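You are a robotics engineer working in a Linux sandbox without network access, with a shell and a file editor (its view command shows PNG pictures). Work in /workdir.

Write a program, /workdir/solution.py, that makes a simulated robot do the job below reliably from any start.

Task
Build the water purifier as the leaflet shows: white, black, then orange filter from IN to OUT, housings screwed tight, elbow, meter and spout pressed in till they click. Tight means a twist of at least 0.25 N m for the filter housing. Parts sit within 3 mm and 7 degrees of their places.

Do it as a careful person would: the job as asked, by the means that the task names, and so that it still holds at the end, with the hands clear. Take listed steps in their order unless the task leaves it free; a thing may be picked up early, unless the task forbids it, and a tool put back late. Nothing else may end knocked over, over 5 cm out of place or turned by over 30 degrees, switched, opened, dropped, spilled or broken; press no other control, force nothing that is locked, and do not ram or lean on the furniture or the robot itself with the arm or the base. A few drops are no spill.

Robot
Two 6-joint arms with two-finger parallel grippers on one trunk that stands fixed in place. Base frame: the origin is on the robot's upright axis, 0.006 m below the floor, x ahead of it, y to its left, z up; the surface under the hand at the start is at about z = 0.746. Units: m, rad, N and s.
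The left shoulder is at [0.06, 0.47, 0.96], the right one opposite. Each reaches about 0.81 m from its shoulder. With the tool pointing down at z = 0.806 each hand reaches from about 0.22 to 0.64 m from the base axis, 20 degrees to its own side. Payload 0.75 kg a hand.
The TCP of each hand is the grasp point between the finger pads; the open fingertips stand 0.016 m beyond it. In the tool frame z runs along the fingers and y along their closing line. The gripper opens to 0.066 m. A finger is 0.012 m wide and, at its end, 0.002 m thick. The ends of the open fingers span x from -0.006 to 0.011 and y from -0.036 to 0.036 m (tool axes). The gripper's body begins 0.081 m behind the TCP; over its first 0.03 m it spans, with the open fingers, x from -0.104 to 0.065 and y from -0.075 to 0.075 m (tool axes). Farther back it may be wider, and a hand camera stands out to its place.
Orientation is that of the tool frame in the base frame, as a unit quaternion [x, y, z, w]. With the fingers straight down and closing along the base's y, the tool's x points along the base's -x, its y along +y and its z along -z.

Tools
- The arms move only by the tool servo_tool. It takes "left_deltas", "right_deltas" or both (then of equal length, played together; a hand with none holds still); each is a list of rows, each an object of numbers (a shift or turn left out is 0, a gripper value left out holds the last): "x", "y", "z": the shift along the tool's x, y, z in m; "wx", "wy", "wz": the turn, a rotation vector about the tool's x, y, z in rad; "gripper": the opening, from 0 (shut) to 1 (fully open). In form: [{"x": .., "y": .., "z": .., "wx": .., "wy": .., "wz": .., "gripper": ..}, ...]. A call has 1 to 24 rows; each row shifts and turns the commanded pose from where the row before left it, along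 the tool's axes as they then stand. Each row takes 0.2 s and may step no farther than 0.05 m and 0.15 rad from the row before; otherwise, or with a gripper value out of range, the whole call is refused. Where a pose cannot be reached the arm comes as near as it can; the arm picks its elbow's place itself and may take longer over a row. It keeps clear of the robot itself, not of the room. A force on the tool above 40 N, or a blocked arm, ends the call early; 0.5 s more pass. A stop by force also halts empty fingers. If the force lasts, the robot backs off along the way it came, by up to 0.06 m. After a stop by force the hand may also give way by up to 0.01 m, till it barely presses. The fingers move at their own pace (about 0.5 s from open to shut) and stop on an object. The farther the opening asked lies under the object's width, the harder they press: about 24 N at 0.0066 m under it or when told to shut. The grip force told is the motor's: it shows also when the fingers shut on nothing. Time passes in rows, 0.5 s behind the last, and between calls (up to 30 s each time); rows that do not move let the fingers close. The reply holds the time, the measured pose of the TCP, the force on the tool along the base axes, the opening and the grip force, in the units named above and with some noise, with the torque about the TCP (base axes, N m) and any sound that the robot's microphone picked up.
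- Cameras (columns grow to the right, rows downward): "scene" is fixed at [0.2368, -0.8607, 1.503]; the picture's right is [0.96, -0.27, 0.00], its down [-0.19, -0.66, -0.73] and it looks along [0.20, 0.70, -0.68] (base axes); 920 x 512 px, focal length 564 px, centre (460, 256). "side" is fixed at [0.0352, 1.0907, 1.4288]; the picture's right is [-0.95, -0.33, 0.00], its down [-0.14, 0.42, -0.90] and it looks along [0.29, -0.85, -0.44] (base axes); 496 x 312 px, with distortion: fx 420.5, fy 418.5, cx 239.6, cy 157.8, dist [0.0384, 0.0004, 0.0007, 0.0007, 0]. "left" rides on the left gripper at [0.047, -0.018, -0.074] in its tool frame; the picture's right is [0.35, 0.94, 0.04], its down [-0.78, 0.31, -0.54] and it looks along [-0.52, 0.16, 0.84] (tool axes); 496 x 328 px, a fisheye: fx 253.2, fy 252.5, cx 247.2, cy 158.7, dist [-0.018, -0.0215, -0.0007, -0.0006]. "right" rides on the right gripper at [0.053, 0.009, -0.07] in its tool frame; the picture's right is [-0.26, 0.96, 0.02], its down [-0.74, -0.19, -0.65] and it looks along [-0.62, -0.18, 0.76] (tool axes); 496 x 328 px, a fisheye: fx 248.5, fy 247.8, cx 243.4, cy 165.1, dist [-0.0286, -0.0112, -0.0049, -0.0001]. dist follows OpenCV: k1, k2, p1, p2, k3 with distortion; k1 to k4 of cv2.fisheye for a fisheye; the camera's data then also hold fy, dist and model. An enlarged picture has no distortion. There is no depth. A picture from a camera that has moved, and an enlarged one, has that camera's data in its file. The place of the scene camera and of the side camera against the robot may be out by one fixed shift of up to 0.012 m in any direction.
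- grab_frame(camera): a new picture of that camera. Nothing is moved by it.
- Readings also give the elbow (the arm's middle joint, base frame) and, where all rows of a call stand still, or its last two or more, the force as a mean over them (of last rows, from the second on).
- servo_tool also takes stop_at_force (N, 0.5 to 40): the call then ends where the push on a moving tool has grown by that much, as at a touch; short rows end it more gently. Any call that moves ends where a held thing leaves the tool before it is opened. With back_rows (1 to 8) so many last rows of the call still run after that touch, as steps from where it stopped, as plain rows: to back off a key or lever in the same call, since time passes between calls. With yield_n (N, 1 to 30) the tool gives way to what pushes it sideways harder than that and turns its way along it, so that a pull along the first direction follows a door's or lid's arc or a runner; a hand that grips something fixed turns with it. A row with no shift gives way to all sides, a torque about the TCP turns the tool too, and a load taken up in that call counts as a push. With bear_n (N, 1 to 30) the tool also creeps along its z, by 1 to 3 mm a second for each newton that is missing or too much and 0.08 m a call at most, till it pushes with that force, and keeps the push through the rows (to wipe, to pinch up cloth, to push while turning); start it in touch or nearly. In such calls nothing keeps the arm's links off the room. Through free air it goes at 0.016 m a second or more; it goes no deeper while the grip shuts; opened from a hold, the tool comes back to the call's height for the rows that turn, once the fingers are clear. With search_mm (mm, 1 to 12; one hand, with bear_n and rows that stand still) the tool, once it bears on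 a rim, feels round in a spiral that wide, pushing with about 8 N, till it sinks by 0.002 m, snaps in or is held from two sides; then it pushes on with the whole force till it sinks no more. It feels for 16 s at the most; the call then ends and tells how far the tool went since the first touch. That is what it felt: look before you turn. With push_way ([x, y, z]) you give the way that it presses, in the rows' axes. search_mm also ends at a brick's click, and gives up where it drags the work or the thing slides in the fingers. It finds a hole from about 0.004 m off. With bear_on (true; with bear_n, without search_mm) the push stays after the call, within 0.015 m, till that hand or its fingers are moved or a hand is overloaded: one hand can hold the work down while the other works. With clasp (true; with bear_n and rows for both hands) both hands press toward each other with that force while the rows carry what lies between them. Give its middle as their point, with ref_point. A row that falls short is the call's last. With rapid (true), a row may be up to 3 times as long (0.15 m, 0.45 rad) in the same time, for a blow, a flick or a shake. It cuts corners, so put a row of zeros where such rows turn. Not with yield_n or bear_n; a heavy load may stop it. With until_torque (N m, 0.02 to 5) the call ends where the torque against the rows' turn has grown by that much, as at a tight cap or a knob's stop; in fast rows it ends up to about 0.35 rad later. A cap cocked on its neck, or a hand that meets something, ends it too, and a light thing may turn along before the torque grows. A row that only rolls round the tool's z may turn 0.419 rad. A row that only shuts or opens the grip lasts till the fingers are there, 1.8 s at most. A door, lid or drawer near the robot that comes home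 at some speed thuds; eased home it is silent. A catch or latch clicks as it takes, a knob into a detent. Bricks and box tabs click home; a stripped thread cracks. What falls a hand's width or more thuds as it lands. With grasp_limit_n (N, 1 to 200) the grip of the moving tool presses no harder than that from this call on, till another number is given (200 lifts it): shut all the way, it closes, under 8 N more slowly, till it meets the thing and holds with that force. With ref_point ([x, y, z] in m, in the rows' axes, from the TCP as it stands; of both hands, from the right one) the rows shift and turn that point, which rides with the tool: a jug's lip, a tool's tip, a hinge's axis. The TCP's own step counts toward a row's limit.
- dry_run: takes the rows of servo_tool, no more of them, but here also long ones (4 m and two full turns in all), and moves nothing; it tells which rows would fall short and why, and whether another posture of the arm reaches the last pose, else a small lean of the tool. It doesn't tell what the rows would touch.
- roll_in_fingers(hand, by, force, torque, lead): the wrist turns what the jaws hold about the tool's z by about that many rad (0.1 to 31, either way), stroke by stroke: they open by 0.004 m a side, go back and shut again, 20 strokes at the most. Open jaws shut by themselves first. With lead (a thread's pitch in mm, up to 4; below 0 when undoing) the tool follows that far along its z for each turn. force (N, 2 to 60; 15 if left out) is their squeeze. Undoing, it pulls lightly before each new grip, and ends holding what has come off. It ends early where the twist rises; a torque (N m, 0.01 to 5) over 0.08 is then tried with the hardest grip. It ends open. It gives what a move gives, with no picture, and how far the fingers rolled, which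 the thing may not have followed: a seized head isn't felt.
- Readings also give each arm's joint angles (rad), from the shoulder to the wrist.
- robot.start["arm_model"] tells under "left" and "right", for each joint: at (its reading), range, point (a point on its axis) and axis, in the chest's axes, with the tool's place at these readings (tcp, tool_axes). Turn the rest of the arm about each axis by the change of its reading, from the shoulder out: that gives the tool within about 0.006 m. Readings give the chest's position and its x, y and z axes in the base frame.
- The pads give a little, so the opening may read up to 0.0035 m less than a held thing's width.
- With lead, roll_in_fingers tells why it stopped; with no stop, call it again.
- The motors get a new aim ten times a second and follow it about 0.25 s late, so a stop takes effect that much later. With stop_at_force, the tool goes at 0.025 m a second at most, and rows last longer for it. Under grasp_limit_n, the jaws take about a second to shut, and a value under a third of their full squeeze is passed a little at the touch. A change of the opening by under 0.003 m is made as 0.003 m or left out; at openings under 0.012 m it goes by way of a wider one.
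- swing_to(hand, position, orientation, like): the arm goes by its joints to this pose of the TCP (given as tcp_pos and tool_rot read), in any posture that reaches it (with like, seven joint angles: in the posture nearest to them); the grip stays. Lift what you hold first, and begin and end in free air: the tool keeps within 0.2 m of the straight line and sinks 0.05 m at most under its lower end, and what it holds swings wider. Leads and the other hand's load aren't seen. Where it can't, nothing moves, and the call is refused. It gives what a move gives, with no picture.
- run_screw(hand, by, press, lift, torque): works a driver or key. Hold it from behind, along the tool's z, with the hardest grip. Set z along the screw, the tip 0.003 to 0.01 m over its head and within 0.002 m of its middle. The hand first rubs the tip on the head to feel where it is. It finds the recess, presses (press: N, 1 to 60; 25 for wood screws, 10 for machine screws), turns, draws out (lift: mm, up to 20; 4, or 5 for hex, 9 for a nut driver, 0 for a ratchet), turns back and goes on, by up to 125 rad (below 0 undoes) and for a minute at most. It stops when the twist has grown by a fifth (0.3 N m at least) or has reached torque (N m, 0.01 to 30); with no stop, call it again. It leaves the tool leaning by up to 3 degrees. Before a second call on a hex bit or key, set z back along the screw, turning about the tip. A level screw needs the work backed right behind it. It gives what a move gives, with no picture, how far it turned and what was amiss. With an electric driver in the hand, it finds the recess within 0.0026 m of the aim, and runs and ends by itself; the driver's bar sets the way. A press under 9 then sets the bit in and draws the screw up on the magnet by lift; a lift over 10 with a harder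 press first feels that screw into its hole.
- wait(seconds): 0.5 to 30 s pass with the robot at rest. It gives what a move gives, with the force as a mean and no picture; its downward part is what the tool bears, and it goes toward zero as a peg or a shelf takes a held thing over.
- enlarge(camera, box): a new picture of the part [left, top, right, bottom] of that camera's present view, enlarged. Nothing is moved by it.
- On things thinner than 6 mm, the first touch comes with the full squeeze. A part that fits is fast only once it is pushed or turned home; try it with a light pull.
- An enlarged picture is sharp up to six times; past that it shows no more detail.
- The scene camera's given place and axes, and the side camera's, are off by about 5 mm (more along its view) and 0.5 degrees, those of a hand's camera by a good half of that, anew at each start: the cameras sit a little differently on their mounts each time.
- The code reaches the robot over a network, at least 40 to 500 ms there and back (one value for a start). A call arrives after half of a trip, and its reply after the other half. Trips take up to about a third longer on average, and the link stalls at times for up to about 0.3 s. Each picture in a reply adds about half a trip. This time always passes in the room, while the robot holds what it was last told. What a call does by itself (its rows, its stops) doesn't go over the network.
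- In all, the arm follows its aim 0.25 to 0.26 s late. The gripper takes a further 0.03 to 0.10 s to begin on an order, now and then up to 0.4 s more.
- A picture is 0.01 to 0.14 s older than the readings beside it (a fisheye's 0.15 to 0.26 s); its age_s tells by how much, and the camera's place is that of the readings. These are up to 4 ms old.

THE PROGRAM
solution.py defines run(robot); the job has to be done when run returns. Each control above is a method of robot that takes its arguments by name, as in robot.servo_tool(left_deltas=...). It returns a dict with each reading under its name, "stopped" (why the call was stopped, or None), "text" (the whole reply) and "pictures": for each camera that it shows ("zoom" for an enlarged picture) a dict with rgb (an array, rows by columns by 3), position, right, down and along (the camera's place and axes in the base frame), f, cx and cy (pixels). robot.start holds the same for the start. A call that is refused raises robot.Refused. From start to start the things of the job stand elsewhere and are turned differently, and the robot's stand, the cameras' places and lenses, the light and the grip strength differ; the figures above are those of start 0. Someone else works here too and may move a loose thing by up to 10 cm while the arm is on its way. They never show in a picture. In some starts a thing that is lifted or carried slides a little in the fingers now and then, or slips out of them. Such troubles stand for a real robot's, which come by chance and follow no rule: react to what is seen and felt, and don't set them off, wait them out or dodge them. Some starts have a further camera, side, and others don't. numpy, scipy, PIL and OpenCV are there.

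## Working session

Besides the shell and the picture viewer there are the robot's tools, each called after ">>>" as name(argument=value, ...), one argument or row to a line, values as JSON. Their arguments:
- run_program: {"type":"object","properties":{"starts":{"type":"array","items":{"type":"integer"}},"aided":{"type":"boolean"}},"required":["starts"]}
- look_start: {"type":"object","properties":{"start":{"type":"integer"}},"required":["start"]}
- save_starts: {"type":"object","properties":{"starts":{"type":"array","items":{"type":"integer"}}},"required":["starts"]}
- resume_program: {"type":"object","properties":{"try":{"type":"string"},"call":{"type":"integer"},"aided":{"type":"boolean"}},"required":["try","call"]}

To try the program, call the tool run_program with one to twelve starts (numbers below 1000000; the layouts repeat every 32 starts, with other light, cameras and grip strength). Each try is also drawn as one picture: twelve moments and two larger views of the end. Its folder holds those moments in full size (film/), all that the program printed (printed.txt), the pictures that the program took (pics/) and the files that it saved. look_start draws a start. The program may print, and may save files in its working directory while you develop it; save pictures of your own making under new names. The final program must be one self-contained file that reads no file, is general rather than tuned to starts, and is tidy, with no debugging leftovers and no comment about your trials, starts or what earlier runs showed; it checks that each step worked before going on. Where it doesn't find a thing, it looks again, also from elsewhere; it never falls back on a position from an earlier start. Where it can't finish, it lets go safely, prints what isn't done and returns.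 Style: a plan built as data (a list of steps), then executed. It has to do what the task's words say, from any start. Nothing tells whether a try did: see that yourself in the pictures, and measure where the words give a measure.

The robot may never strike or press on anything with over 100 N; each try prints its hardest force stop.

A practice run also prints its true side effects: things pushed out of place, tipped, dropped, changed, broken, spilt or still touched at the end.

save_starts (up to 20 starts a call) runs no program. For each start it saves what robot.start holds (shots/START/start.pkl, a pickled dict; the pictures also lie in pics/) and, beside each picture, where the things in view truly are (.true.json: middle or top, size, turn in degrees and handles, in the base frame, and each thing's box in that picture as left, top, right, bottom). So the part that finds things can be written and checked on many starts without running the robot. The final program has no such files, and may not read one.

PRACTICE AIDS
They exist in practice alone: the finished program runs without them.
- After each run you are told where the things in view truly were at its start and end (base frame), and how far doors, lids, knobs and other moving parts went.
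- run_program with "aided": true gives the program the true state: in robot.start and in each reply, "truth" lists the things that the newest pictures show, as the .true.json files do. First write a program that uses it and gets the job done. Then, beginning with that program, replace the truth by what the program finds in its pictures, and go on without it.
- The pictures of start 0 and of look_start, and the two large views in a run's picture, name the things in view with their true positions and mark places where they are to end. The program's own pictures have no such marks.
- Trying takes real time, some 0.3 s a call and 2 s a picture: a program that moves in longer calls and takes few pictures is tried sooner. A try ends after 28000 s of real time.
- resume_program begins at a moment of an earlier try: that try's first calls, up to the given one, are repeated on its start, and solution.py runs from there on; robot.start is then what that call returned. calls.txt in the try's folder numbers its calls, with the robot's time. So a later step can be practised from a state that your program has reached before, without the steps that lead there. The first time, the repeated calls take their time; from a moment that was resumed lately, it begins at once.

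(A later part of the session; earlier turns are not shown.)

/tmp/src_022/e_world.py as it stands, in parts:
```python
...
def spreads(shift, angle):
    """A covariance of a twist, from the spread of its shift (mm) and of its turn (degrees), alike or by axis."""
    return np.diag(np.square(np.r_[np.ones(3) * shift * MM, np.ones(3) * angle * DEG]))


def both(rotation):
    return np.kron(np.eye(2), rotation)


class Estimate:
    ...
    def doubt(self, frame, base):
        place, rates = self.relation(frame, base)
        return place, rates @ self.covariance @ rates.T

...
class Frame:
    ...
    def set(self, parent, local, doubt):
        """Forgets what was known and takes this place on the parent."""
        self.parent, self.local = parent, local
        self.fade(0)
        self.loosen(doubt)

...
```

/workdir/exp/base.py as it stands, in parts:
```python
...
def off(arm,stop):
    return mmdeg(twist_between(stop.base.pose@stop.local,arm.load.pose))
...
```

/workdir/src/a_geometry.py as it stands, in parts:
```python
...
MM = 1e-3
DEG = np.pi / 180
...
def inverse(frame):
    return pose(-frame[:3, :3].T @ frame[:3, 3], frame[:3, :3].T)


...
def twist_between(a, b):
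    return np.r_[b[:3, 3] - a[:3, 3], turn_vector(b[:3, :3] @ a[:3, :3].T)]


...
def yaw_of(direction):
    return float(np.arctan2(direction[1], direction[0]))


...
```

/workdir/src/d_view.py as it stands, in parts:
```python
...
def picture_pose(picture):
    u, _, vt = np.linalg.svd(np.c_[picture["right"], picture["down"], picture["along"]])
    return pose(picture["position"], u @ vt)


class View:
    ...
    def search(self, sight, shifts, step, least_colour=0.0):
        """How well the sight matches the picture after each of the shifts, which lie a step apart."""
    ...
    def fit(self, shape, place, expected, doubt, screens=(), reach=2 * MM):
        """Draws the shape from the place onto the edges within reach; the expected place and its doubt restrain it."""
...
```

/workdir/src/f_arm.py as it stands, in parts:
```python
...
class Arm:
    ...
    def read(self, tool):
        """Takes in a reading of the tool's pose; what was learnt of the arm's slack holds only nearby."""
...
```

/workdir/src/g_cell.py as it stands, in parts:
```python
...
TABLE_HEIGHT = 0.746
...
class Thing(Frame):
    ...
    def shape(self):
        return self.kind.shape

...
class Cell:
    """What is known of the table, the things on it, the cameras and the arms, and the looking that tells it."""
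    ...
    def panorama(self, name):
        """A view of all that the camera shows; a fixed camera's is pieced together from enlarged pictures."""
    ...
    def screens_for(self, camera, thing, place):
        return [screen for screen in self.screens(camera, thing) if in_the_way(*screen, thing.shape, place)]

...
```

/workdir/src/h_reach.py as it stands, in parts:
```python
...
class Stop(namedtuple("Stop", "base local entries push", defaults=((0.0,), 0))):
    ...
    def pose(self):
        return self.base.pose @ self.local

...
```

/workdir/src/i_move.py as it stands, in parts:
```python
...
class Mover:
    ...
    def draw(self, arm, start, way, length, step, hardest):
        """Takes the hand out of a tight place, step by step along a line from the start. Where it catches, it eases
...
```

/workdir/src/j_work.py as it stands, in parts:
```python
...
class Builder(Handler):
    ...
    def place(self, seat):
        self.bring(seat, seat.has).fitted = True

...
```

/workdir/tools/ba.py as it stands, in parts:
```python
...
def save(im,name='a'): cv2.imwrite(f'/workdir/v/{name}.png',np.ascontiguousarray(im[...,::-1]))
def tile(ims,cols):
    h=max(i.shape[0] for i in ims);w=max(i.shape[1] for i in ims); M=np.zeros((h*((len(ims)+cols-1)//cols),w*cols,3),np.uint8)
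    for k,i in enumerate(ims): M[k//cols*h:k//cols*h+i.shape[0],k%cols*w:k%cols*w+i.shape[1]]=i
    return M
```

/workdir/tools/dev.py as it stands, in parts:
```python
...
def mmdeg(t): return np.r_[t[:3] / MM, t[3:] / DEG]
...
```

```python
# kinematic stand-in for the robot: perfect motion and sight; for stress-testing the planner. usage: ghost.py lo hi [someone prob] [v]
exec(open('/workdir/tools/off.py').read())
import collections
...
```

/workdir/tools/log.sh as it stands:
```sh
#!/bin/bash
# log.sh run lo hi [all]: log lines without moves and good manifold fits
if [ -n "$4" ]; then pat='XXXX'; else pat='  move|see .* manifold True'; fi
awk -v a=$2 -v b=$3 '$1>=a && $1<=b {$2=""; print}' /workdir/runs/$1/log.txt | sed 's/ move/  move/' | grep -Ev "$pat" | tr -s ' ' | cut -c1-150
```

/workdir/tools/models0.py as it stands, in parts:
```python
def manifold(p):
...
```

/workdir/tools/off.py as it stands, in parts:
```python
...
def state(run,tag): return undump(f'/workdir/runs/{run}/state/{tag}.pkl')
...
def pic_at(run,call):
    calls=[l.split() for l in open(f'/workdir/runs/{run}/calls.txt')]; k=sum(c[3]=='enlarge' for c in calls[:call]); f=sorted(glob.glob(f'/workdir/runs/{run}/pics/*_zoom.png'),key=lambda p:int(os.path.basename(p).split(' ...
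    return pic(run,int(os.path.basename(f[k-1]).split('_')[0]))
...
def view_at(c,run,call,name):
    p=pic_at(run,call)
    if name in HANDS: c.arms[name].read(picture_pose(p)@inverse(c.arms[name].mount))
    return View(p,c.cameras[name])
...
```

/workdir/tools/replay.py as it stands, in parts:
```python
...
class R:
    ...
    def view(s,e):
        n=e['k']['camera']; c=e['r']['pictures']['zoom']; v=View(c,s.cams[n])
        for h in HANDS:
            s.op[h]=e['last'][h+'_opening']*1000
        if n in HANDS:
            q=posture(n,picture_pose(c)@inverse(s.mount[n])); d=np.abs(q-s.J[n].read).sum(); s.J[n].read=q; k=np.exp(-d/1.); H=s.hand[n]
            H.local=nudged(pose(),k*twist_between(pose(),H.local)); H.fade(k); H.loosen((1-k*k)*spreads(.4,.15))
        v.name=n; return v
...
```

View /workdir/runs/032_start28/film.png

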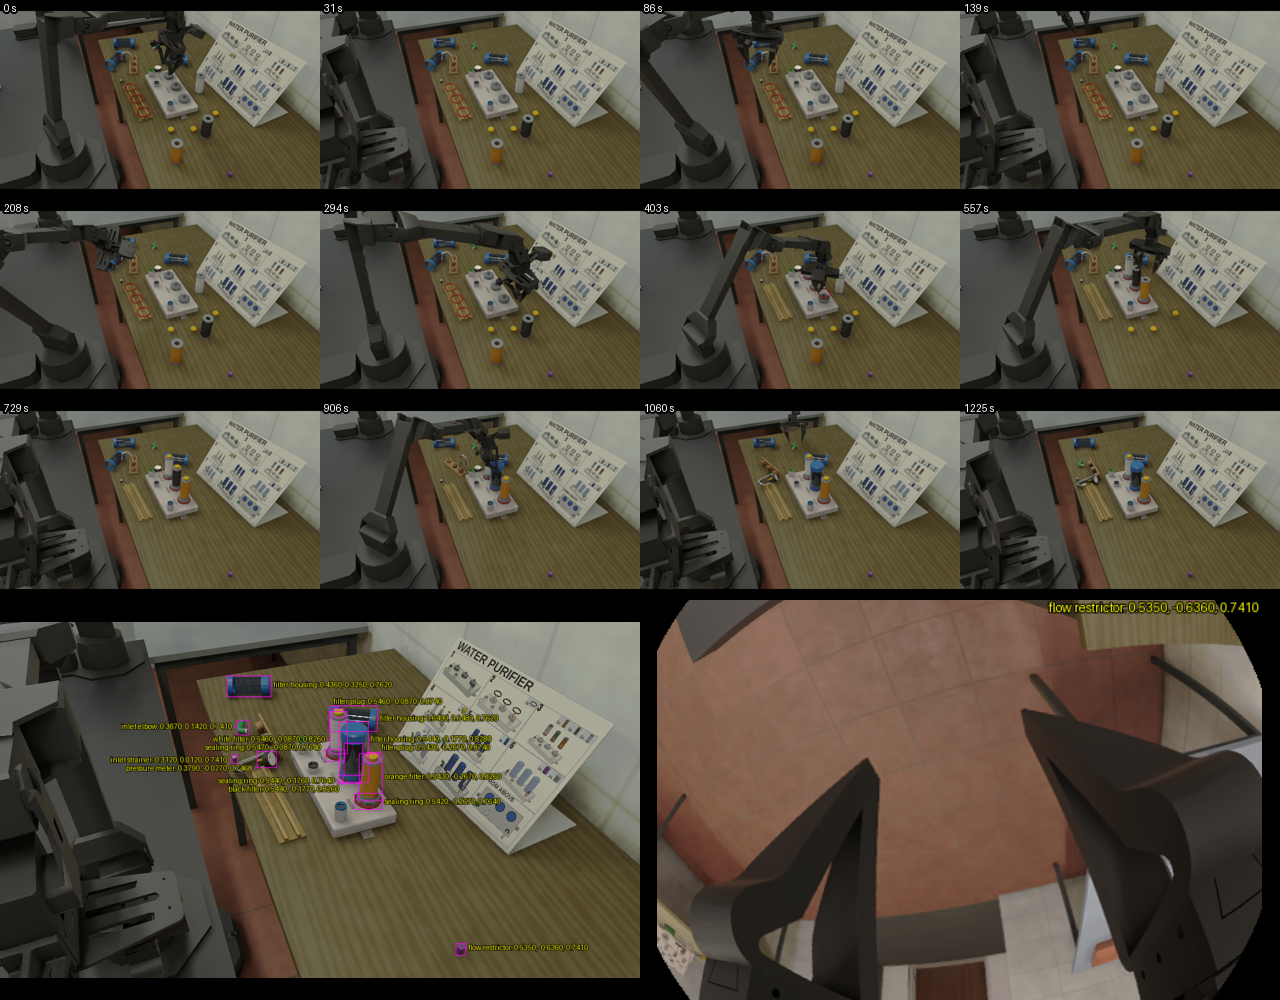

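```bash
cd /workdir && tools/log.sh 032_start28 0 220 | grep -v "fingers" | head -70; sed -n 135,360p src/g_cell.py
```

```text
0 STEP 0 look over the table
7 search scene manifold 0/1 3.4s
17 search side manifold 0/1 2.5s
22 search scene manifold 0/1 2.6s
32 search side manifold 0/1 2.1s
35 search left manifold 0/1 5.1s
38 search left manifold 0/1 4.9s
41 search left manifold 0/1 8.2s
44 search left manifold 0/1 5.7s
49 search right manifold 1/1 4.7s
49 LOCATED manifold True None [ 506. -163.3 773.8] [-0. -0. 1.]
51 STEP 1 learn the errors of the left arm
65 search left leaflet 0/1 0.2s
69 search left housing 2/3 1.8s
70 search left white filter 0/1 0.3s
71 search left black filter 1/1 0.2s
72 search left orange filter 1/1 0.2s
75 search left ring 3/3 0.2s
76 search left meter 1/1 0.2s
79 search left plug 3/3 0.2s
79 search left elbow 0/1 0.1s
80 search left restrictor 1/1 0.1s
81 search left strainer 1/1 0.2s
85 search left holder 0/1 3.3s
95 search left leaflet 1/1 0.4s
95 search left housing 0/1 1.1s
96 search left white filter 1/1 0.2s
96 search left elbow 0/1 0.1s
98 search left holder 1/1 2.7s
105 search left housing 0/1 1.1s
105 search left elbow 0/1 0.3s
112 search left housing 0/1 1.2s
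112 search left elbow 0/1 0.5s
114 STEP 2 learn the errors of the right arm
130 search right housing 1/1 1.1s
130 search right elbow 0/1 0.0s
137 search right elbow 0/1 0.2s
148 search right elbow 1/1 0.9s
159 STEP 3 find the remaining parts
220 MISSING ['spout']
220 STEP 4 lay a ring round the white filter's boss
220 LEG ring 2.3 2.4s right tilt 20>20 w5 from [ 352.7 -173.1 749.8] to [ 0. 90. 17.] yaw 180 True
        off = np.arctan2(np.hypot(x, y), z) if lens.get("model") == "fisheye" else np.hypot(x, y) / z
        pixel = lens["f"] * off * unit((x, y)) + (lens["cx"], lens["cy"])
        half = np.clip(lens["f"] * np.arctan(radius / norm((x, y, z))), 20, 170)
        picture = self.enlarge(name, pixel - half, pixel + half)
        return picture and View(picture, self.cameras[name])

    def panorama(self, name):
        """A view of all that the camera shows; a fixed camera's is pieced together from enlarged pictures."""
        lens = self.lenses[name]
        size, centre = np.array(lens["rgb"].shape[1::-1]), np.array([lens["cx"], lens["cy"]])
        if name in HANDS:
            return View(self.enlarge(name, size * (0.12, 0.03), size * (0.88, 0.97)), self.cameras[name])
        zoom = int(np.clip(round(1200 / lens["f"]), 2, 3))
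        whole = {"rgb": cv2.resize(lens["rgb"], None, fx=zoom, fy=zoom) * 0, "f": zoom * lens["f"],
                 "cx": zoom * centre[0], "cy": zoom * centre[1]}
        for corner in itertools.product(range(zoom), repeat=2):
            tile = self.enlarge(name, size * corner / zoom - 6, size * np.add(corner, 1) / zoom + 6)
            scale = whole["f"] / tile["f"]
            warp = np.c_[scale * np.eye(2), zoom * centre - 0.5 - scale * (np.array([tile["cx"], tile["cy"]]) - 0.5)]
            cv2.warpAffine(tile["rgb"], warp, whole["rgb"].shape[1::-1], whole["rgb"], cv2.INTER_CUBIC,
                           cv2.BORDER_TRANSPARENT)
        return View(whole, self.cameras[name])

    def screens(self, camera, but=None):
        """The shapes that may hide something from the camera, and their places in its frame."""
        screens = [(thing.shape, thing.pose) for thing in self.known if thing is not but]
        screens += [screen for arm in self.arms.values() for screen in arm.screens(camera is arm.camera)]
        back = inverse(camera.pose)
        return [(shape, back @ place) for shape, place in screens]

    def screens_for(self, camera, thing, place):
        return [screen for screen in self.screens(camera, thing) if in_the_way(*screen, thing.shape, place)]

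    def showing(self, name, points, but=None):
        """The share of the points that lie open to the camera."""
        lens, points = self.lenses[name], apply(inverse(self.cameras[name].pose), points)
        limits = np.array(lens["rgb"].shape[1::-1]) / 2 / lens["f"]
        limits = np.tan(limits) if lens.get("model") == "fisheye" else limits
        shown = (np.abs(points[:, :2]) < limits * points[:, 2:]).all(1)
        for screen, place in self.screens(self.cameras[name], but):
            back = inverse(place)
            shown[shown] = ~screen.hides(apply(back, points[shown]), back[:3, 3])
        return shown.mean()

    def see(self, view, thing):
        """Takes in what the view shows of the thing: True if it is there, False if not, None if that can't be told."""
        expected, doubt = self.estimate.doubt(thing, view.camera)
        screens = self.screens_for(view.camera, thing, expected)
        sight = view.sight(thing.shape, expected, screens)
        if sight.weights.sum() < 10 or sight.share < (0.03 if thing is self.manifold else 0.15):
            return None
        twins = thing.kind.twins if thing.parent is self.table else ()
        fit, twin = view.find_any(thing.shape, expected, doubt, screens, twins)
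        if convincing(fit):
            thing.hand_over(thing.parent, twin)
            if self.estimate.take_fit(thing, view.camera, fit, 40):
                return True
        return False if sight.share > 0.5 else None

    def see_fingers(self, view, arm):
        expected, doubt = self.estimate.doubt(arm.hand, view.camera)
        fit = view.find(fingers_shape(round(arm.opening / MM)), expected, doubt)
        return convincing(fit) and self.estimate.take_fit(arm.hand, view.camera, fit, 40)

    def watch(self, thing, cameras, others=(), radius=None):
        """Looks closely at the thing, and at the others beside it; gives the verdicts of the cameras that have one."""
        verdicts = []
        for name in cameras:
            if self.showing(name, apply(thing.pose, thing.shape.edges[::4, :3]), thing) > 0.15:
                view = self.photo(name, thing.middle, radius or thing.shape.bounds[1] + 0.015)
                if view:
                    for other in others:
                        self.see(view, other)
                    verdicts.append(self.see(view, thing))
        return [verdict for verdict in verdicts if verdict is not None]

    def levels(self, spots):
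        """How high above the table a thing would rest at each of the spots, which are given in the table's frame."""
        levels = np.zeros(len(spots))
        for base, low, high, height in ((self.rack, (-30, -125), (30, 125), RACK_HEIGHT),
                                        (self.manifold, (-100, -147), (40, 147), MANIFOLD_HEIGHT)):
            if base.parent:
                local = apply(inverse(base.local), spots)[:, :2] / MM
                levels[((local > low) & (local < high)).all(1)] = height * MM
        return levels

    def cells(self, view, thing, step, near, level):
        """The spots where the thing might rest in the view, in the table's frame, and their pixels."""
        low, high = WORK_AREA if near is None else np.clip([near[0][:2] - near[1], near[0][:2] + near[1]], *WORK_AREA)
        spots = np.stack(np.meshgrid(*(np.arange(a, b, step) for a, b in zip(low, high)), [0]), -1).reshape(-1, 3)
        spots[:, 2] = self.levels(spots) if level is None else level
        points = apply(inverse(view.camera.pose) @ self.table.pose, spots + min(thing.shape.bounds[1] / 2, 0.03) * Z)
        spots, points = spots[view.shows(points)], points[view.shows(points)]
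        pixels = view.project(points)
        if thing.shape.chief_colour and len(spots):
            unlike = (view.layer(thing.shape.chief_colour, 2) < 0.45).astype(np.uint8)
            apart = cv2.distanceTransform(unlike, cv2.DIST_L2, 3)[tuple((pixels[:, ::-1] / 2).astype(int).T)]
            close = apart < thing.shape.bounds[1] * view.focal / points[:, 2] / 2
            spots, pixels = spots[close], pixels[close]
        return spots, pixels

    def guesses(self, view, thing, downs, near, level):
        """The poses on the table at which the view looks most like the thing."""
        shape, to_camera = thing.shape, inverse(view.camera.pose) @ self.table.pose
        step = np.clip(shape.bounds[1] / 10, 2 * MM, 9 * MM if thing in (self.manifold, self.leaflet) else 5 * MM)
        spots, pixels = self.cells(view, thing, step, near, level)
        yaws = np.arange(-45, 46, 5) if thing.name in FIXTURES else np.arange(0, 360, 12)
        rests = np.array([pose(rotation=turn(yaw * DEG * Z)) @ resting(shape, down) for down in downs
                          for yaw in ((0,) if thing.kind.round and abs(down[2]) == 1 else yaws)])
        scores, choices = np.zeros(len(spots)), np.zeros(len(spots), int)
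        patches = np.c_[pixels // (0.16 * view.focal), np.arange(len(spots)) // 30000] @ (1, 1e3, 1e6)
        for patch in np.unique(patches):
            here = np.flatnonzero(patches == patch)
            middle = spots[here].mean(0)
            for i, rest in enumerate(rests):
                sight = view.sight(shape, to_camera @ shifted(rest, middle))
                if sight.share > 0.4 and shape.chief_colour in (0, *sight.spot_colours):
                    found = view.search(sight, (spots[here] - middle) @ to_camera[:3, :3].T, step, 0.25)
                    choices[here[found > scores[here]]] = i
                    scores[here] = np.maximum(scores[here], found)
        likely, unlikely = np.split(np.argsort(-scores), [2000])
        scores[unlikely] = 0
        middles = apply(to_camera, spots[likely] + apply(rests[0], shape.bounds[0])[2] * Z)
        for screen, place in self.screens(view.camera):
            back = inverse(place)
            scores[likely[screen.hides(apply(back, middles), back[:3, 3], -2 * MM)]] = 0
        best = peaks(spots, scores, min(0.8 * shape.bounds[1], 0.03), 8, 0.08)
        return [shifted(rests[choices[i]], spots[i]) for i in best], step

    def ruled_out(self, thing, place):
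        """Whether the thing would cut into another at that place on the table, or was twice sought there in vain."""
        points = thing.shape.edges[:, :3]
        points = apply(self.table.pose @ place, points[(points[:, 2] > SOCKET_DEPTH) | (thing.name not in FITTINGS)])
        middle = apply(self.table.pose @ place, thing.shape.bounds[0])
        return (any((other.shape.distance(apply(inverse(other.pose), points)) < -3 * MM).mean() > 0.05
                    or (other.name == thing.name and norm(other.middle - middle) < 0.02) for other in self.known)
                or sum(norm(blank - middle) < 8 * MM for blank in thing.blanks) > 1)

    def try_place(self, view, thing, place, doubt, reach):
        """The fit of the thing near a place on the table, if it has the thing's colours and enough of it shows."""
        to_camera = inverse(view.camera.pose) @ self.table.pose
        expected, spun = to_camera @ place, both(to_camera[:3, :3])
        doubt, screens = spun @ doubt @ spun.T, self.screens_for(view.camera, thing, expected)
        fit, twin = ((view.fit(thing.shape, expected, expected, doubt, screens, reach), pose()) if reach
                     else view.find_any(thing.shape, expected, doubt, screens, thing.kind.twins))
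        if fit and fit.seen_share > 0.3 and fit.colour_share > 0.25 and quality(fit) > 0.33:
            return Sighting(quality(fit) * min(1, 0.4 + fit.seen_share), fit, inverse(to_camera) @ fit.pose, twin)
        return None

    def choose(self, name, view, things, places, doubts, reach):
        """Puts the things, which are alike, at the places that fit the view best and stand a closer look."""
        things, rough, close = list(things), [], []
        for place, doubt in zip(places, doubts):
            sighting = self.try_place(view, things[0], place, doubt, reach)
            if sighting and not self.ruled_out(things[0], sighting.place):
                rough.append((sighting, place, doubt))
        for sighting, place, doubt in sorted(rough, key=lambda entry: -entry[0].worth)[:len(things) + 3]:
            middle, radius = things[0].shape.bounds
            zoom = self.photo(name, apply(self.table.pose @ sighting.place, middle), radius + 0.015)
            sighting = zoom and self.try_place(zoom, things[0], place, doubt, None)
            if sighting and convincing(sighting.fit) and sighting.fit.edge_share > 0.58:
                close.append((sighting, place, doubt))
                if sum(entry[0].fit.edge_share > 0.8 for entry in close) >= len(things):
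                    break
        for sighting, place, doubt in sorted(close, key=lambda entry: -entry[0].worth):
            if things and not self.ruled_out(things[0], sighting.place):
                thing = things.pop(0)
                thing.set(self.table, place, doubt + ANYWHERE)
                thing.hand_over(self.table, sighting.twin)
                self.estimate.take_fit(thing, view.camera, sighting.fit, np.inf)

    def search(self, name, view, things, downs, near=None, level=None):
        """Looks for the things, which are alike, all over the view or within near, a point and a distance."""
        kind = things[0].kind
        places, step = self.guesses(view, things[0], downs, near, level)
        arms = [lever(-place[:3, :3] @ kind.shape.bounds[0]) for place in places]
        shift = 25 if things[0] is self.manifold else 2 + step / MM
        doubts = [arm @ rest_doubt(kind, place, shift, 6) @ arm.T for arm, place in zip(arms, places)]
        self.choose(name, view, things, places, doubts, step)

    def place_rack(self):
        """The rack lies under the row of rings."""
        rings = [ring.local[:3, 3] for ring in self.named("ring") if ring.parent is self.table]
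        if len(rings) == 3 and not self.rack.parent:
            middle = np.mean(rings, axis=0)
            place = pose(middle * (1, 1, 0), turn((yaw_of(np.linalg.svd(rings - middle)[2][0]) + np.pi / 2) * Z))
            self.rack.set(self.manifold, inverse(self.manifold.local) @ place, spreads(np.array([3, 3, 0]), 2 * Z))
            self.rack.hand_over(self.table)

    def survey(self, name, view):
        """Looks all over the view for the things that have no known place, as they are laid out for the job."""
        for kind in dict.fromkeys(("manifold", "leaflet") + PARTS[:-1] + ("holder", "spout")):
            things = [thing for thing in self.named(kind) if not thing.parent]
            if not things or not (self.manifold.parent or kind == "manifold"):
                continue
            if kind == "ring":
                self.search(name, view, things, (-Z,), level=RACK_HEIGHT * MM)
                self.place_rack()
            elif kind == "leaflet":
                self.search(name, view, things, (-Z,), (apply(self.manifold.pose, 0.25 * X), 0.2), 0.0)
            elif kind != "spout":
                self.search(name, view, things, KINDS[kind].downs[:2 if kind == "elbow" else 1], level=0.0)
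            else:
                self.search_sockets(name, view, things[0])

    def search_sockets(self, name, view, fitting):
        """Looks for a fitting in the holder and in the ports, but for the ways in which it would be seen edge-on."""
        to_camera, nowhere = inverse(view.camera.pose) @ self.table.pose, np.zeros((1, 3))
        feet = [apply(self.manifold.local, np.array(top) * MM - SOCKET_DEPTH * Z) for top in PORTS.values()]
        if self.holder.parent:
            feet += [apply(self.holder.local, np.array([0, y, SOCKET_FLOOR]) * MM) for y in HOLDER_SOCKETS]
        places = [pose(foot, turn(yaw * DEG * Z)) for foot in feet for yaw in range(0, 360, 10)]
        places = [place for place in places if abs(unit(inverse(to_camera @ place)[:3, 3])[1]) > 0.4]
        screens = self.screens(view.camera)
        sights = [view.sight(fitting.shape, to_camera @ place, screens) for place in places]
        scores = [view.search(sight, nowhere, 4 * MM)[0] * (sight.share > 0.3) for sight in sights]
        places = [places[i] for i in np.argsort(scores)[::-1][:8]]
        doubt = spreads(np.array([1.5, 1.5, 1]), np.array([2, 2, 8]))
        self.choose(name, view, [fitting], places, [doubt] * len(places), 4 * MM)


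def convincing(fit):
    return fit is not None and fit.edge_share > 0.5 and quality(fit) > 0.42
```

```bash
cd /workdir && cat src/d_view.py; grep -n "def quality" -A6 src/*.py
```

```text
# ---------------------------------------------------------------------------------------------------- pictures

CONTRASTS = np.array([[0.33, 0.34, 0.33], [1, -1, 0], [0.5, 0.5, -1]], np.float32).T
Sight = namedtuple("Sight", "points pixels normals weights colours spots spot_colours share")
Fit = namedtuple("Fit", "pose information pull edge_share colour_share seen_share extent")


def likeness(rgb, colour):
    """How well, from 0 to 1, the pixels match the colour, which is a row of the colour table."""
    logs = np.log(np.maximum(rgb, 0) + 12)
    bright = np.log(np.maximum(rgb @ CONTRASTS[:, 0], 0) + 12)
    off = (((logs[..., 0] - logs[..., 1] - colour[..., 0]) / colour[..., 2]) ** 2
           + ((logs[..., 2] - logs[..., 1] - colour[..., 1]) / colour[..., 3]) ** 2
           + (np.maximum(np.maximum(colour[..., 4] - bright, bright - colour[..., 5]), 0) / 0.25) ** 2)
    return 1 / (1 + off * off)


def sample(image, pixels, border=cv2.BORDER_CONSTANT, method=cv2.INTER_LINEAR):
    return cv2.remap(image, np.clip(pixels, -9, 9999).astype(np.float32), None, method, borderMode=border)


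def balanced(normals, weights):
    """Weights that sum to one and let no single direction of edges outweigh the others."""
    some = slice(None, None, 1 + len(weights) // 100)
    alike = np.square(np.square(np.square(normals @ normals[some].T))) @ weights[some] / weights[some].sum()
    weights = weights / (alike + 0.05)
    return weights / weights.sum()


def main_colours(sight):
    counts = np.bincount(sight.spot_colours, minlength=1)
    return np.flatnonzero(counts > 0.2 * counts.sum())


def picture_pose(picture):
    u, _, vt = np.linalg.svd(np.c_[picture["right"], picture["down"], picture["along"]])
    return pose(picture["position"], u @ vt)


class View:
    """A picture without distortion. Its poses and points are in the frame of its camera."""

    def __init__(self, picture, camera):
        self.camera = camera
        self.image = cv2.GaussianBlur(picture["rgb"].astype(np.float32), (0, 0), 0.7)
        self.size = np.array(self.image.shape[1::-1])
        self.focal = float(picture["f"])
        self.centre = np.array([picture["cx"], picture["cy"]]) - 0.5
        self.layers = {}

    def project(self, points):
        return points[..., :2] * (self.focal / np.maximum(points[..., 2:], MM)) + self.centre

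    def shows(self, points, border=4):
        pixels = self.project(points)
        return (points[..., 2] > 0.02) & (pixels > border).all(-1) & (pixels < self.size - 1 - border).all(-1)

    def layer(self, name, shrink):
        """The picture, its edge directions or its likeness to a colour, made smaller by that factor."""
        if (name, shrink) == ("image", 1):
            return self.image
        if (name, shrink) not in self.layers:
            while sum(layer.nbytes for layer in self.layers.values()) > 5e7:
                del self.layers[next(iter(self.layers))]
            if name == "image":
                layer = cv2.resize(self.image, None, fx=1 / shrink, fy=1 / shrink, interpolation=cv2.INTER_AREA)
            elif name == "edges":
                a = b = 0
                for contrast in CONTRASTS.T[::-1]:
                    mixed = self.layer("image", shrink) @ contrast
                    dx, dy = (cv2.Sobel(mixed, -1, *order, scale=0.25) for order in ((1, 0), (0, 1)))
                    a, b = a + dx * dx - dy * dy, b + 2 * dx * dy
                scale = 1 / (cv2.magnitude(a, b) + (0.09 * (mixed + 40)) ** 2)
                layer = cv2.GaussianBlur(cv2.merge([a * scale, b * scale]), (0, 0), 0.8)
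            else:
                layer = np.vstack([likeness(strip, COLOUR_TABLE[name])
                                   for strip in np.array_split(self.layer("image", shrink), 8)])
            self.layers[name, shrink] = layer
        return self.layers[name, shrink]

    def sight(self, shape, place, screens=()):
        """What shows of the shape at that place, behind the screens, which are pairs of a shape and its place."""
        eye = inverse(place)[:3, 3]
        local = np.vstack([shape.outline(eye), shape.spots[:, :3]])
        points, count = apply(place, local), len(shape.edges)
        facing = ~shape.hides(local, eye)
        if shape.bounds[1] > 0.04:
            facing[facing] = ~shape.hides(local[facing] + 0.05 * unit(eye - local[facing]), eye, 3 * MM)
        facing[count:] &= (shape.spot_normals * unit(eye - local[count:])).sum(1) > 0.2
        seen = facing & self.shows(points)
        for screen, screen_place in screens:
            back = inverse(screen_place)
            seen[seen] = ~screen.hides(apply(back, points[seen]), back[:3, 3], MM)
        spots, points = points[count:][seen[count:]], points[:count]
        pixels = self.project(points)
        strides = self.project(points + shape.edges[:, 3:6] @ place[:3, :3].T * shape.edges[:, 7:8]) - pixels
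        lengths = np.linalg.norm(strides, axis=1)
        normals, keep = unit(strides)[:, ::-1] * (-1, 1), seen[:count]
        return Sight(points[keep], pixels[keep], normals[keep], np.minimum(lengths[keep] / 4, 1),
                     shape.edges[keep, 8].astype(int), spots, shape.spots[seen[count:], 3].astype(int),
                     keep.sum() / max(facing[:count].sum(), 1))

    def _read(self, name, shrink, points, shifts):
        x, y, z = (np.add.outer(a, b, dtype=np.float32) for a, b in zip(shifts.T, points.T))
        scale, centre = self.focal / shrink / np.maximum(z, MM), ((self.centre + 0.5) / shrink - 0.5).tolist()
        return cv2.remap(self.layer(name, shrink), (x * scale + centre[0]).astype(np.float32, copy=False),
                         (y * scale + centre[1]).astype(np.float32, copy=False), cv2.INTER_LINEAR)

    def colour_scores(self, sight, shifts, shrink=1):
        """How well the colours of the sight match the picture after each of the shifts."""
        shares = []
        for colour in main_colours(sight):
            spots = sight.spots[sight.spot_colours == colour]
            shares.append(self._read(colour, shrink, spots[::1 + len(spots) // 12], shifts).mean(1))
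        return (np.mean(shares, axis=0) + np.min(shares, axis=0)) / 2 if shares else np.full(len(shifts), 0.7)

    def search(self, sight, shifts, step, least_colour=0.0):
        """How well the sight matches the picture after each of the shifts, which lie a step apart."""
        scores = np.zeros(len(shifts))
        if len(sight.points) < 10:
            return scores
        shrink = 2.0 ** (max(0, round(2 * np.log2(step * self.focal / sight.points[:, 2].mean() / 1.5))) / 2)
        colours = self.colour_scores(sight, shifts, shrink)
        likely = np.flatnonzero(colours >= least_colour)
        if len(likely):
            some = slice(None, None, 1 + len(sight.points) // 120)
            (x, y), weights = sight.normals[some].T, balanced(sight.normals[some], sight.weights[some])
            edges = self._read("edges", shrink, sight.points[some], shifts[likely])
            match = np.maximum(edges[..., 0] * (x * x - y * y) + edges[..., 1] * (2 * x * y), -0.1)
            scores[likely] = match @ weights * (0.3 + 0.7 * colours[likely])
        return scores

    def match(self, sight, spread):
        """For each edge point, how far along its normal the best edge of the picture lies, and how clear that is."""
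        steps = np.arange(-np.ceil(2 * spread) - 3, np.ceil(2 * spread) + 3.1, 0.5)
        lines = sight.pixels[:, None] + sight.normals[:, None] * steps[:, None]
        along = (sight.normals[:, ::-1] * (1, -1))[:, None]
        profiles = sum(sample(self.image, lines + k * along, cv2.BORDER_REPLICATE, cv2.INTER_CUBIC)
                       for k in (-1, 0, 1)) / 3
        slope = np.linalg.norm((profiles[:, 4:] - profiles[:, :-4]) @ CONTRASTS, axis=2)
        before, here, after = slope[:, :-2], slope[:, 1:-1], slope[:, 2:]
        contrast = here / (profiles[:, 3:-3] @ CONTRASTS[:, 0] + 40)
        alike = likeness(profiles, COLOUR_TABLE[sight.colours][:, None])
        bounding = 0.35 + 0.4 * np.abs(alike[:, 6:] - alike[:, :-6]) + 0.25 * np.maximum(alike[:, 6:], alike[:, :-6])
        clear = ((here >= before) & (here > after) & (contrast > 0.03)) * contrast / (contrast + 0.1) * bounding
        best = (np.arange(len(clear)), (clear * np.exp(-0.5 * (steps[3:-3] / spread) ** 2)).argmax(1))
        bend = np.minimum(before[best] - 2 * here[best] + after[best], -1e-6)
        return steps[3:-3][best[1]] + np.clip(0.25 * (before[best] - after[best]) / bend, -0.5, 0.5), clear[best]

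    def slopes(self, sight, pivot):
        """How each edge point moves along its normal with a twist about the pivot."""
        points = sight.points
        rates = np.c_[sight.normals, -(sight.normals * points[:, :2]).sum(1) / points[:, 2]]
        rates *= self.focal / points[:, 2:]
        return np.c_[rates, cross(points - pivot, rates)]

    def fit(self, shape, place, expected, doubt, screens=(), reach=2 * MM):
        """Draws the shape from the place onto the edges within reach; the expected place and its doubt restrain it."""
        restraint = np.linalg.inv(doubt + np.diag(np.square([0.3 * MM] * 3 + [0.3 * DEG] * 3)))
        sight = self.sight(shape, place, screens)
        if len(sight.points) < 12:
            return None
        scale = self.focal / np.median(sight.points[:, 2])
        noise = np.hypot(0.4, 0.15 * MM * scale)
        for spread in np.geomspace(np.clip(reach * scale, 2.5, 12), 1.0 + noise / 2, 5):
            offsets, clear = self.match(sight, spread)
            slopes, twist, gone = self.slopes(sight, place[:3, 3]), np.zeros(6), twist_between(expected, place)
            for _ in range(3):
                weights = clear * sight.weights / (1 + ((offsets - slopes @ twist) / (0.6 * spread)) ** 2) ** 1.5
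                weights *= 30 / max(weights.sum(), 8) / noise ** 2
                information = slopes.T @ (slopes * weights[:, None])
                twist = np.linalg.solve(information + restraint, slopes.T @ (weights * offsets) - restraint @ gone)
            offsets = offsets - slopes @ twist
            share = balanced(sight.normals, sight.weights) @ ((clear > 0.1) & (np.abs(offsets) < 0.6 + noise))
            place = nudged(place, twist)
            sight = self.sight(shape, place, screens)
            if len(sight.points) < 12:
                return None
        spots = sample(self.image, self.project(sight.spots)[None])[0] if len(sight.spots) else np.zeros((0, 3))
        alike = likeness(spots, COLOUR_TABLE[sight.spot_colours])
        colours = [alike[sight.spot_colours == colour].mean() for colour in main_colours(sight)]
        return Fit(place, information, slopes.T @ (weights * offsets), share, min(colours, default=0.7), sight.share,
                   2 * norm(sight.pixels.std(0)) / scale)

    def find(self, shape, expected, doubt, screens=()):
        """The best fit of the shape within the doubt of the expected place, if any."""
        sight = self.sight(shape, expected, screens)
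        if len(sight.points) < 12:
            return None
        middle = sight.points.mean(0)
        scale = self.focal / middle[2]
        extent = norm(sight.pixels.std(0)) / scale
        slopes = self.slopes(sight, middle) / scale
        moves = slopes.T @ slopes / len(slopes)
        bends = moves[3:, 3:] - moves[3:, :2] @ np.linalg.solve(moves[:2, :2] + 1e-4 * np.eye(2), moves[:2, 3:])
        root = np.linalg.cholesky(doubt[3:, 3:] + 1e-10 * np.eye(3))
        strengths, ways = np.linalg.eigh(root.T @ bends @ root)
        blur, widest = np.sqrt(np.maximum(strengths[1:], 0)) * 2
        blur = max(blur, 2 / scale, widest / 5)
        swing = doubt[:, 3:] @ np.linalg.solve(root.T, ways[:, 2])
        turns = int(1.3 * widest / blur)
        narrow = doubt - np.outer(swing, swing) * (1 - 1 / (1 + 2 * turns) ** 2)
        arm = lever(middle - expected[:3, 3])[:3]
        shifts, odds, step = shift_grid(arm @ narrow @ arm.T, middle, extent, max(1.5 / scale, 0.4 * MM, blur / 2))
        guesses, scores = [], []
        for sigmas in np.arange(-turns, turns + 1) * 2 * blur / max(widest, 1e-9):
            place = nudged(expected, swing * sigmas)
            found = self.search(self.sight(shape, place, screens) if sigmas else sight, shifts, step)
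            found *= 1 - 0.02 * (odds + sigmas ** 2)
            for i in peaks(shifts, found, 3 * step + blur, 2, 0):
                guesses.append(shifted(place, shifts[i]))
                scores.append(found[i])
        fits = [self.fit(shape, guesses[i], expected, doubt, screens, step + blur)
                for i in np.argsort(scores)[::-1][:3] if scores[i] > 0.8 * max(scores)]
        return max(filter(None, fits), key=quality, default=None)

    def find_any(self, shape, expected, doubt, screens, twins):
        """The best fit of the shape at the expected place or at a twin of that, and the offset of its place."""
        best = self.find(shape, expected, doubt, screens), pose()
        for twin in twins:
            arm = lever(expected[:3, :3] @ twin[:3, 3])
            fit = self.find(shape, expected @ twin, arm @ doubt @ arm.T, screens)
            if fit and not (best[0] and quality(best[0]) > quality(fit) - 0.02):
                best = fit, twin
        return best


def shift_grid(covariance, middle, extent, finest):
    """Shifts that fill the doubt of a thing's place in the camera, their squared sigmas, and their step."""
    squash = np.diag([1, 1, extent / norm(middle)]) @ turn_onto(Z, unit(middle)).T
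    variances, ways = np.linalg.eigh(squash @ covariance @ squash.T)
    widths = 3 * np.sqrt(np.maximum(variances, 1e-12))
    step = max(finest, np.sqrt(widths[1] * widths[2]) / 20, np.prod(widths) ** (1 / 3) / 7)
    lines = [np.arange(-count, count + 1) * step for count in np.round(widths / step).astype(int)]
    cells = np.stack(np.meshgrid(*lines), -1).reshape(-1, 3)
    odds = np.sum((3 * cells / (widths + step)) ** 2, axis=1)
    return cells[odds <= 9] @ ways.T @ np.linalg.inv(squash).T, odds[odds <= 9], step


def quality(fit):
    return fit.edge_share * (0.5 + 0.5 * fit.colour_share)


def peaks(places, scores, apart, count, least):
    """The indices of the best scores whose places lie apart."""
    scores, best = np.array(scores, float), []
    while len(best) < count and len(scores) and scores.max() >= least:
        best.append(scores.argmax())
        scores[np.linalg.norm(places - places[best[-1]], axis=1) < apart] = -np.inf
    return best
src/d_view.py:241:def quality(fit):
src/d_view.py-242-    return fit.edge_share * (0.5 + 0.5 * fit.colour_share)
src/d_view.py-243-
src/d_view.py-244-
src/d_view.py-245-def peaks(places, scores, apart, count, least):
src/d_view.py-246-    """The indices of the best scores whose places lie apart."""
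src/d_view.py-247-    scores, best = np.array(scores, float), []
```

```bash
cd /workdir && grep -n "^COLOURS" -B3 -A16 src/b_shape.py; cat > /tmp/t.py <<'EOF'
exec(open('/workdir/tools/off.py').read())
ims=[]
for call in (4,5,12,13,34,48):
    try:
        p=pic_at('032_start28',call); im=cv2.resize(p['rgb'],(500,int(500*p['rgb'].shape[0]/p['rgb'].shape[1])))[:330].copy(); cv2.putText(im,str(call),(5,15),0,.5,(255,255,0),1); ims.append(im); print(call,p['rgb'].reshape(-1,3).mean(0),np.percentile(p['rgb'].reshape(-1,3),99,axis=0))
    except Exception as e: print(call,e)
save(tile(ims,3))
EOF
python3 /tmp/t.py; ls shots
```

```text
2-# ------------------------------------------------------------------------------------------------------ shapes
3-
4-# log(red / green), log(blue / green), the leeway of each, and the range of log(brightness)
5:COLOURS = {
6-    "any": (0.0, 0.0, 99, 99, 0.0, 9.0),
7-    "white": (0.02, -0.08, 0.14, 0.16, 4.7, 9.0),
8-    "grey": (0.02, -0.04, 0.14, 0.15, 4.45, 5.45),
9-    "black": (0.06, -0.08, 0.18, 0.18, 0.0, 4.15),
10-    "red": (0.72, -0.18, 0.24, 0.17, 4.2, 9.0),
11-    "orange": (0.36, -0.85, 0.22, 0.38, 3.7, 4.9),
12-    "yellow": (0.17, -1.0, 0.2, 0.42, 4.45, 9.0),
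13-    "green": (-0.56, -0.43, 0.36, 0.26, 3.7, 9.0),
14-    "blue": (-0.42, 0.3, 0.33, 0.24, 3.8, 9.0),
15-    "purple": (0.38, 0.42, 0.3, 0.35, 3.8, 9.0),
16-    "wood": (0.13, -0.42, 0.17, 0.25, 4.4, 9.0),
17-}
18-COLOUR_NAMES = list(COLOURS)
19-COLOUR_TABLE = np.array(list(COLOURS.values()), np.float32)
20-
21-
4 [74.8 68.4 58.7] [139. 118. 105.]
5 [152.  150.7 135.3] [215. 212. 197.]
12 [98.7 94.7 80. ] [203. 195. 177.]
13 [108.1 105.1  81.2] [171. 165. 135.]
34 [105.4 100.8  83.7] [203. 197. 178.]
48 [93.1 87.1 72.5] [202.9 193.  174. ]
0
1
10
11
12
13
14
15
2
3
4
5
6
7
8
9
```

View /workdir/v/a.png

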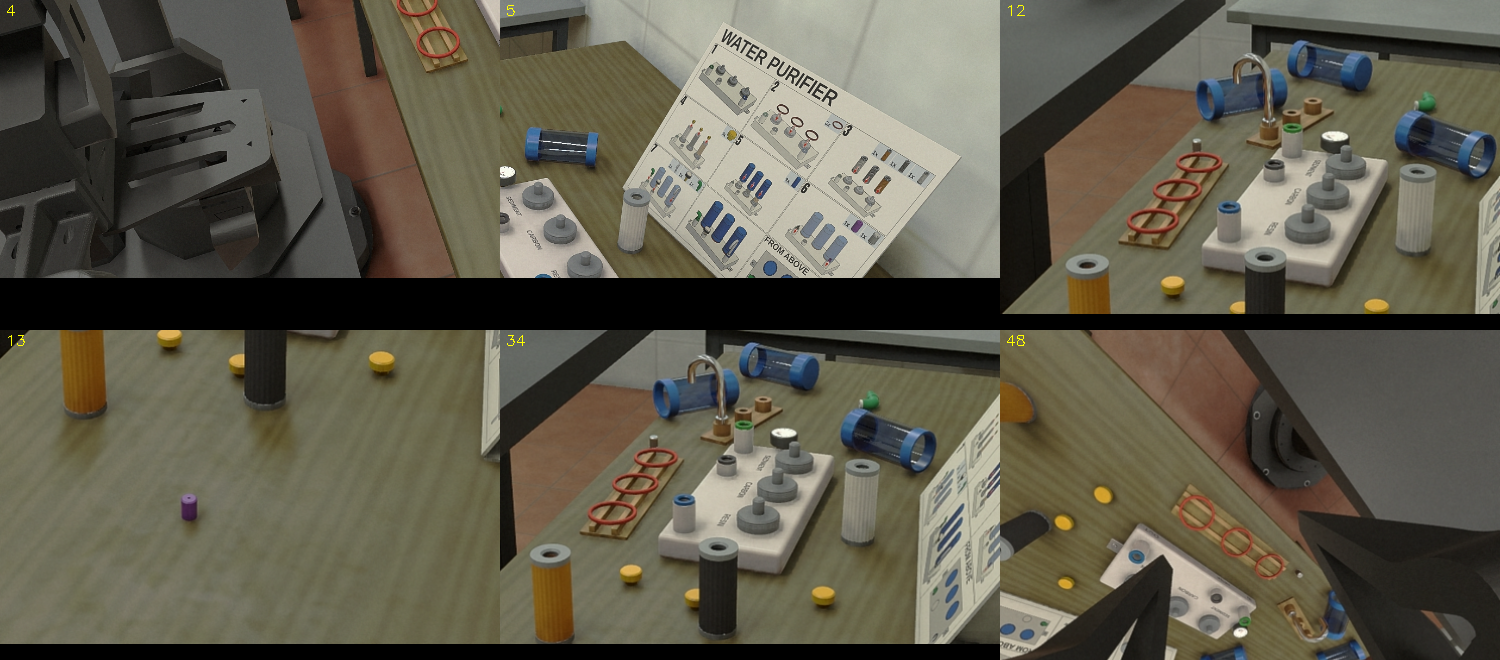

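```bash
cd /workdir && cat > /tmp/t.py <<'EOF'
exec(open('/workdir/tools/off.py').read())
R='032_start28'
c=state(R,'s0').cell; good=state(R,'s6').cell
print('table',c.table.pose[2,3],good.table.pose[2,3], good.manifold.pose[:3,3], yaw_of(good.manifold.pose[:3,0])/DEG)
for n in good.fixed_cameras: print(n,mmdeg(twist_between(picture_pose(good.lenses[n]),good.cameras[n].pose)))
for t in good.known: print(t.name,np.round(t.middle/MM),round(yaw_of(t.pose[:3,0])/DEG),end='; ')
class Rb:
    n=0
    def enlarge(s,camera,box): s.n+=1; return {'pictures':{'zoom':pic_at(R,s.n)}}
c.robot=Rb(); c.manifold.set(None,pose(),spreads(0,0)); c.table.set(None,pose(TABLE_HEIGHT*Z),spreads(10*Z,0))
for n in c.fixed_cameras: c.cameras[n].set(None,picture_pose(c.lenses[n]),spreads(10,.6))
ims=[]
old=Cell.try_place
def tp(s,view,thing,place,doubt,reach):
    r=old(s,view,thing,place,doubt,reach)
    to=inverse(view.camera.pose)@s.table.pose; e=to@place; sp=both(to[:3,:3]); scr=s.screens_for(view.camera,thing,e)
    f=view.fit(thing.shape,e,e,sp@doubt@sp.T,scr,reach or .002)
    print(np.round(place[:3,3]/MM),round(yaw_of(place[:3,0])/DEG),f and np.round([f.edge_share,f.colour_share,f.seen_share],2),bool(r))
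    if f and len(ims)<8 and f.edge_share>.3: ims.append(draw(view,[(thing.shape,f.pose,scr)],400))
    return r
Cell.try_place=tp
print()
c.robot.n=2; v=c.panorama('scene'); c.search('scene',v,[c.manifold],(-Z,),level=0.)
c.robot.n=7; v=c.panorama('side'); c.search('side',v,[c.manifold],(-Z,),level=0.)
save(tile(ims,4))
EOF
python3 /tmp/t.py; head -18 runs/032_start28/calls.txt | tr '\n' ';'
```

```text
table 0.736660829822806 0.7330769147782263 [ 0.5 -0.2  0.8] -1.975459779848215
scene [-13.2   9.4  -1.1   0.4  -0.2  -0.5]
side [-21.1  -6.7   0.7   0.3   0.1  -0.6]
manifold [ 509. -181.  767.] -2; leaflet [ 799. -288.  863.] 4; holder [442. 171. 745.] -17; rack [ 352. -173.  740.] -179; housing [646.  42. 762.] -29; housing [563.  92. 762.] 133; housing [341. 151. 762.] 79; white filter [ 644. -215.  781.] 0; black filter [ 537. -457.  781.] 0; orange filter [ 385. -516.  781.] 0; ring [ 535. -272.  766.] -2; ring [542. -92. 766.] -2; ring [ 539. -181.  766.] -2; meter [517. -23. 754.] 0; plug [ 422. -390.  742.] 0; plug [ 504. -420.  742.] 0; plug [ 630. -378.  742.] 0; elbow [583. 198. 743.] 167; restrictor [ 525. -639.  742.] 0; strainer [324. -12. 742.] 0; 
[ 531. -215.   30.] 0 [0.6 0.4 1. ] True
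[ 819. -359.   30.] 0 [0.3 0.1 1. ] False
[ 486. -188.   30.] 20 [0.2 0.1 1. ] False
[ 531. -215.   30.] 0 [0.6 0.4 1. ] True
[ 558. -233.   30.] 0 [0.6 0.4 1. ] True
[504. 316.  30.] 35 [0.2 0.1 1. ] False
[549. 289.  30.] 20 [0.2 0.1 1. ] False
[540. 325.  30.] 20 [0.3 0.1 1. ] False
[576. 307.  30.] 5 [0.2 0.1 1. ] False
[486. 253.  30.] 45 [0.3 0.  1. ] False
[630. 244.  30.] -25 [0.2 0.1 1. ] False
[441. 100.  30.] -10 [0.3 0.1 1. ] False
[ 558. -233.   30.] 0 [0.5 0.4 1. ] True
1 5.3 s servo_tool;2 9.8 s servo_tool;3 10.0 s enlarge;4 10.4 s enlarge;5 10.7 s enlarge;6 11.1 s enlarge;7 14.6 s enlarge;8 15.2 s enlarge;9 15.5 s enlarge;10 15.8 s enlarge;11 16.2 s enlarge;12 16.5 s enlarge;13 16.8 s enlarge;14 17.2 s enlarge;15 17.5 s enlarge;16 17.8 s enlarge;17 20.4 s enlarge;18 21.0 s enlarge;
```

```bash
cd /workdir && cat > /tmp/t2.py <<'EOF'
exec(open('/workdir/tools/off.py').read())
R='032_start28'
c=state(R,'s2').cell
ims=[]
for call,cam in ((64,'left'),(94,'left'),(129,'right'),(147,'right')):
    calls=[l.split() for l in open(f'/workdir/runs/{R}/calls.txt')]
    while calls[call-2][3]=='enlarge': call-=1
    v=view_at(c,R,call,cam); b=inverse(v.camera.pose)
    ims.append(draw(v,[(t.shape,b@t.pose,[]) for t in c.known if t.name in('housing','holder','elbow','manifold')],640,f'{call}',crop=False))
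save(tile(ims,2))
EOF
python3 /tmp/t2.py; tools/log.sh 032_start28 49 160 all | grep "see.*manifold"
```

```text
50 see scene manifold True e0.93 c0.35 s1.00 [17.4 26.1 -8.7 -0.5 1.5 1.3]
51 see side manifold True e0.84 c0.68 s1.00 [ 4.6 14.2 -1. -0.4 0. 0. ]
56 see left manifold True e0.79 c0.34 s1.00 [-0.8 0.8 8.4 -0.4 -0.2 -0.8]
59 see left manifold True e0.80 c0.81 s0.81 [ 6.6 -2.1 1.7 -0. 0.8 0.6]
62 see left manifold True e0.80 c0.86 s0.88 [ 1.1 0. 0.4 -0.1 0.1 0. ]
65 see left manifold True e0.83 c0.72 s0.93 [ 1.3 -0.1 0.3 0.1 0.1 -0.1]
92 see left manifold True e0.83 c0.52 s0.99 [ 0.5 0.3 -0.2 -0.1 0.1 0. ]
105 see left manifold True e0.79 c0.84 s0.73 [-0.2 0.2 0.2 -0. 0.1 -0. ]
112 see left manifold True e0.80 c0.61 s0.82 [ 0.4 0.2 0.1 -0.1 0.1 -0. ]
120 see right manifold True e0.78 c0.67 s0.99 [-0.3 1. 0.1 0.3 0.8 -0.5]
123 see right manifold True e0.75 c0.99 s0.67 [ 3.8 -5.7 1.6 0.5 -0.3 0.3]
126 see right manifold True e0.86 c0.64 s0.99 [ 0.9 -0.7 -0.9 0.3 -0.4 -0.5]
129 see right manifold True e0.83 c0.86 s0.62 [-0.1 -0.2 0.1 -0.1 -0.2 -0. ]
137 see right manifold True e0.81 c0.70 s0.99 [ 0.9 1.5 -0.5 -0.4 0.3 -0.1]
144 see right manifold True e0.86 c0.48 s0.75 [ 0.4 0.2 0.1 0.2 -0. -0.1]
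155 see right manifold True e0.80 c0.58 s0.99 [-1.5 0.3 0.4 -0.2 -0.1 0.1]
```

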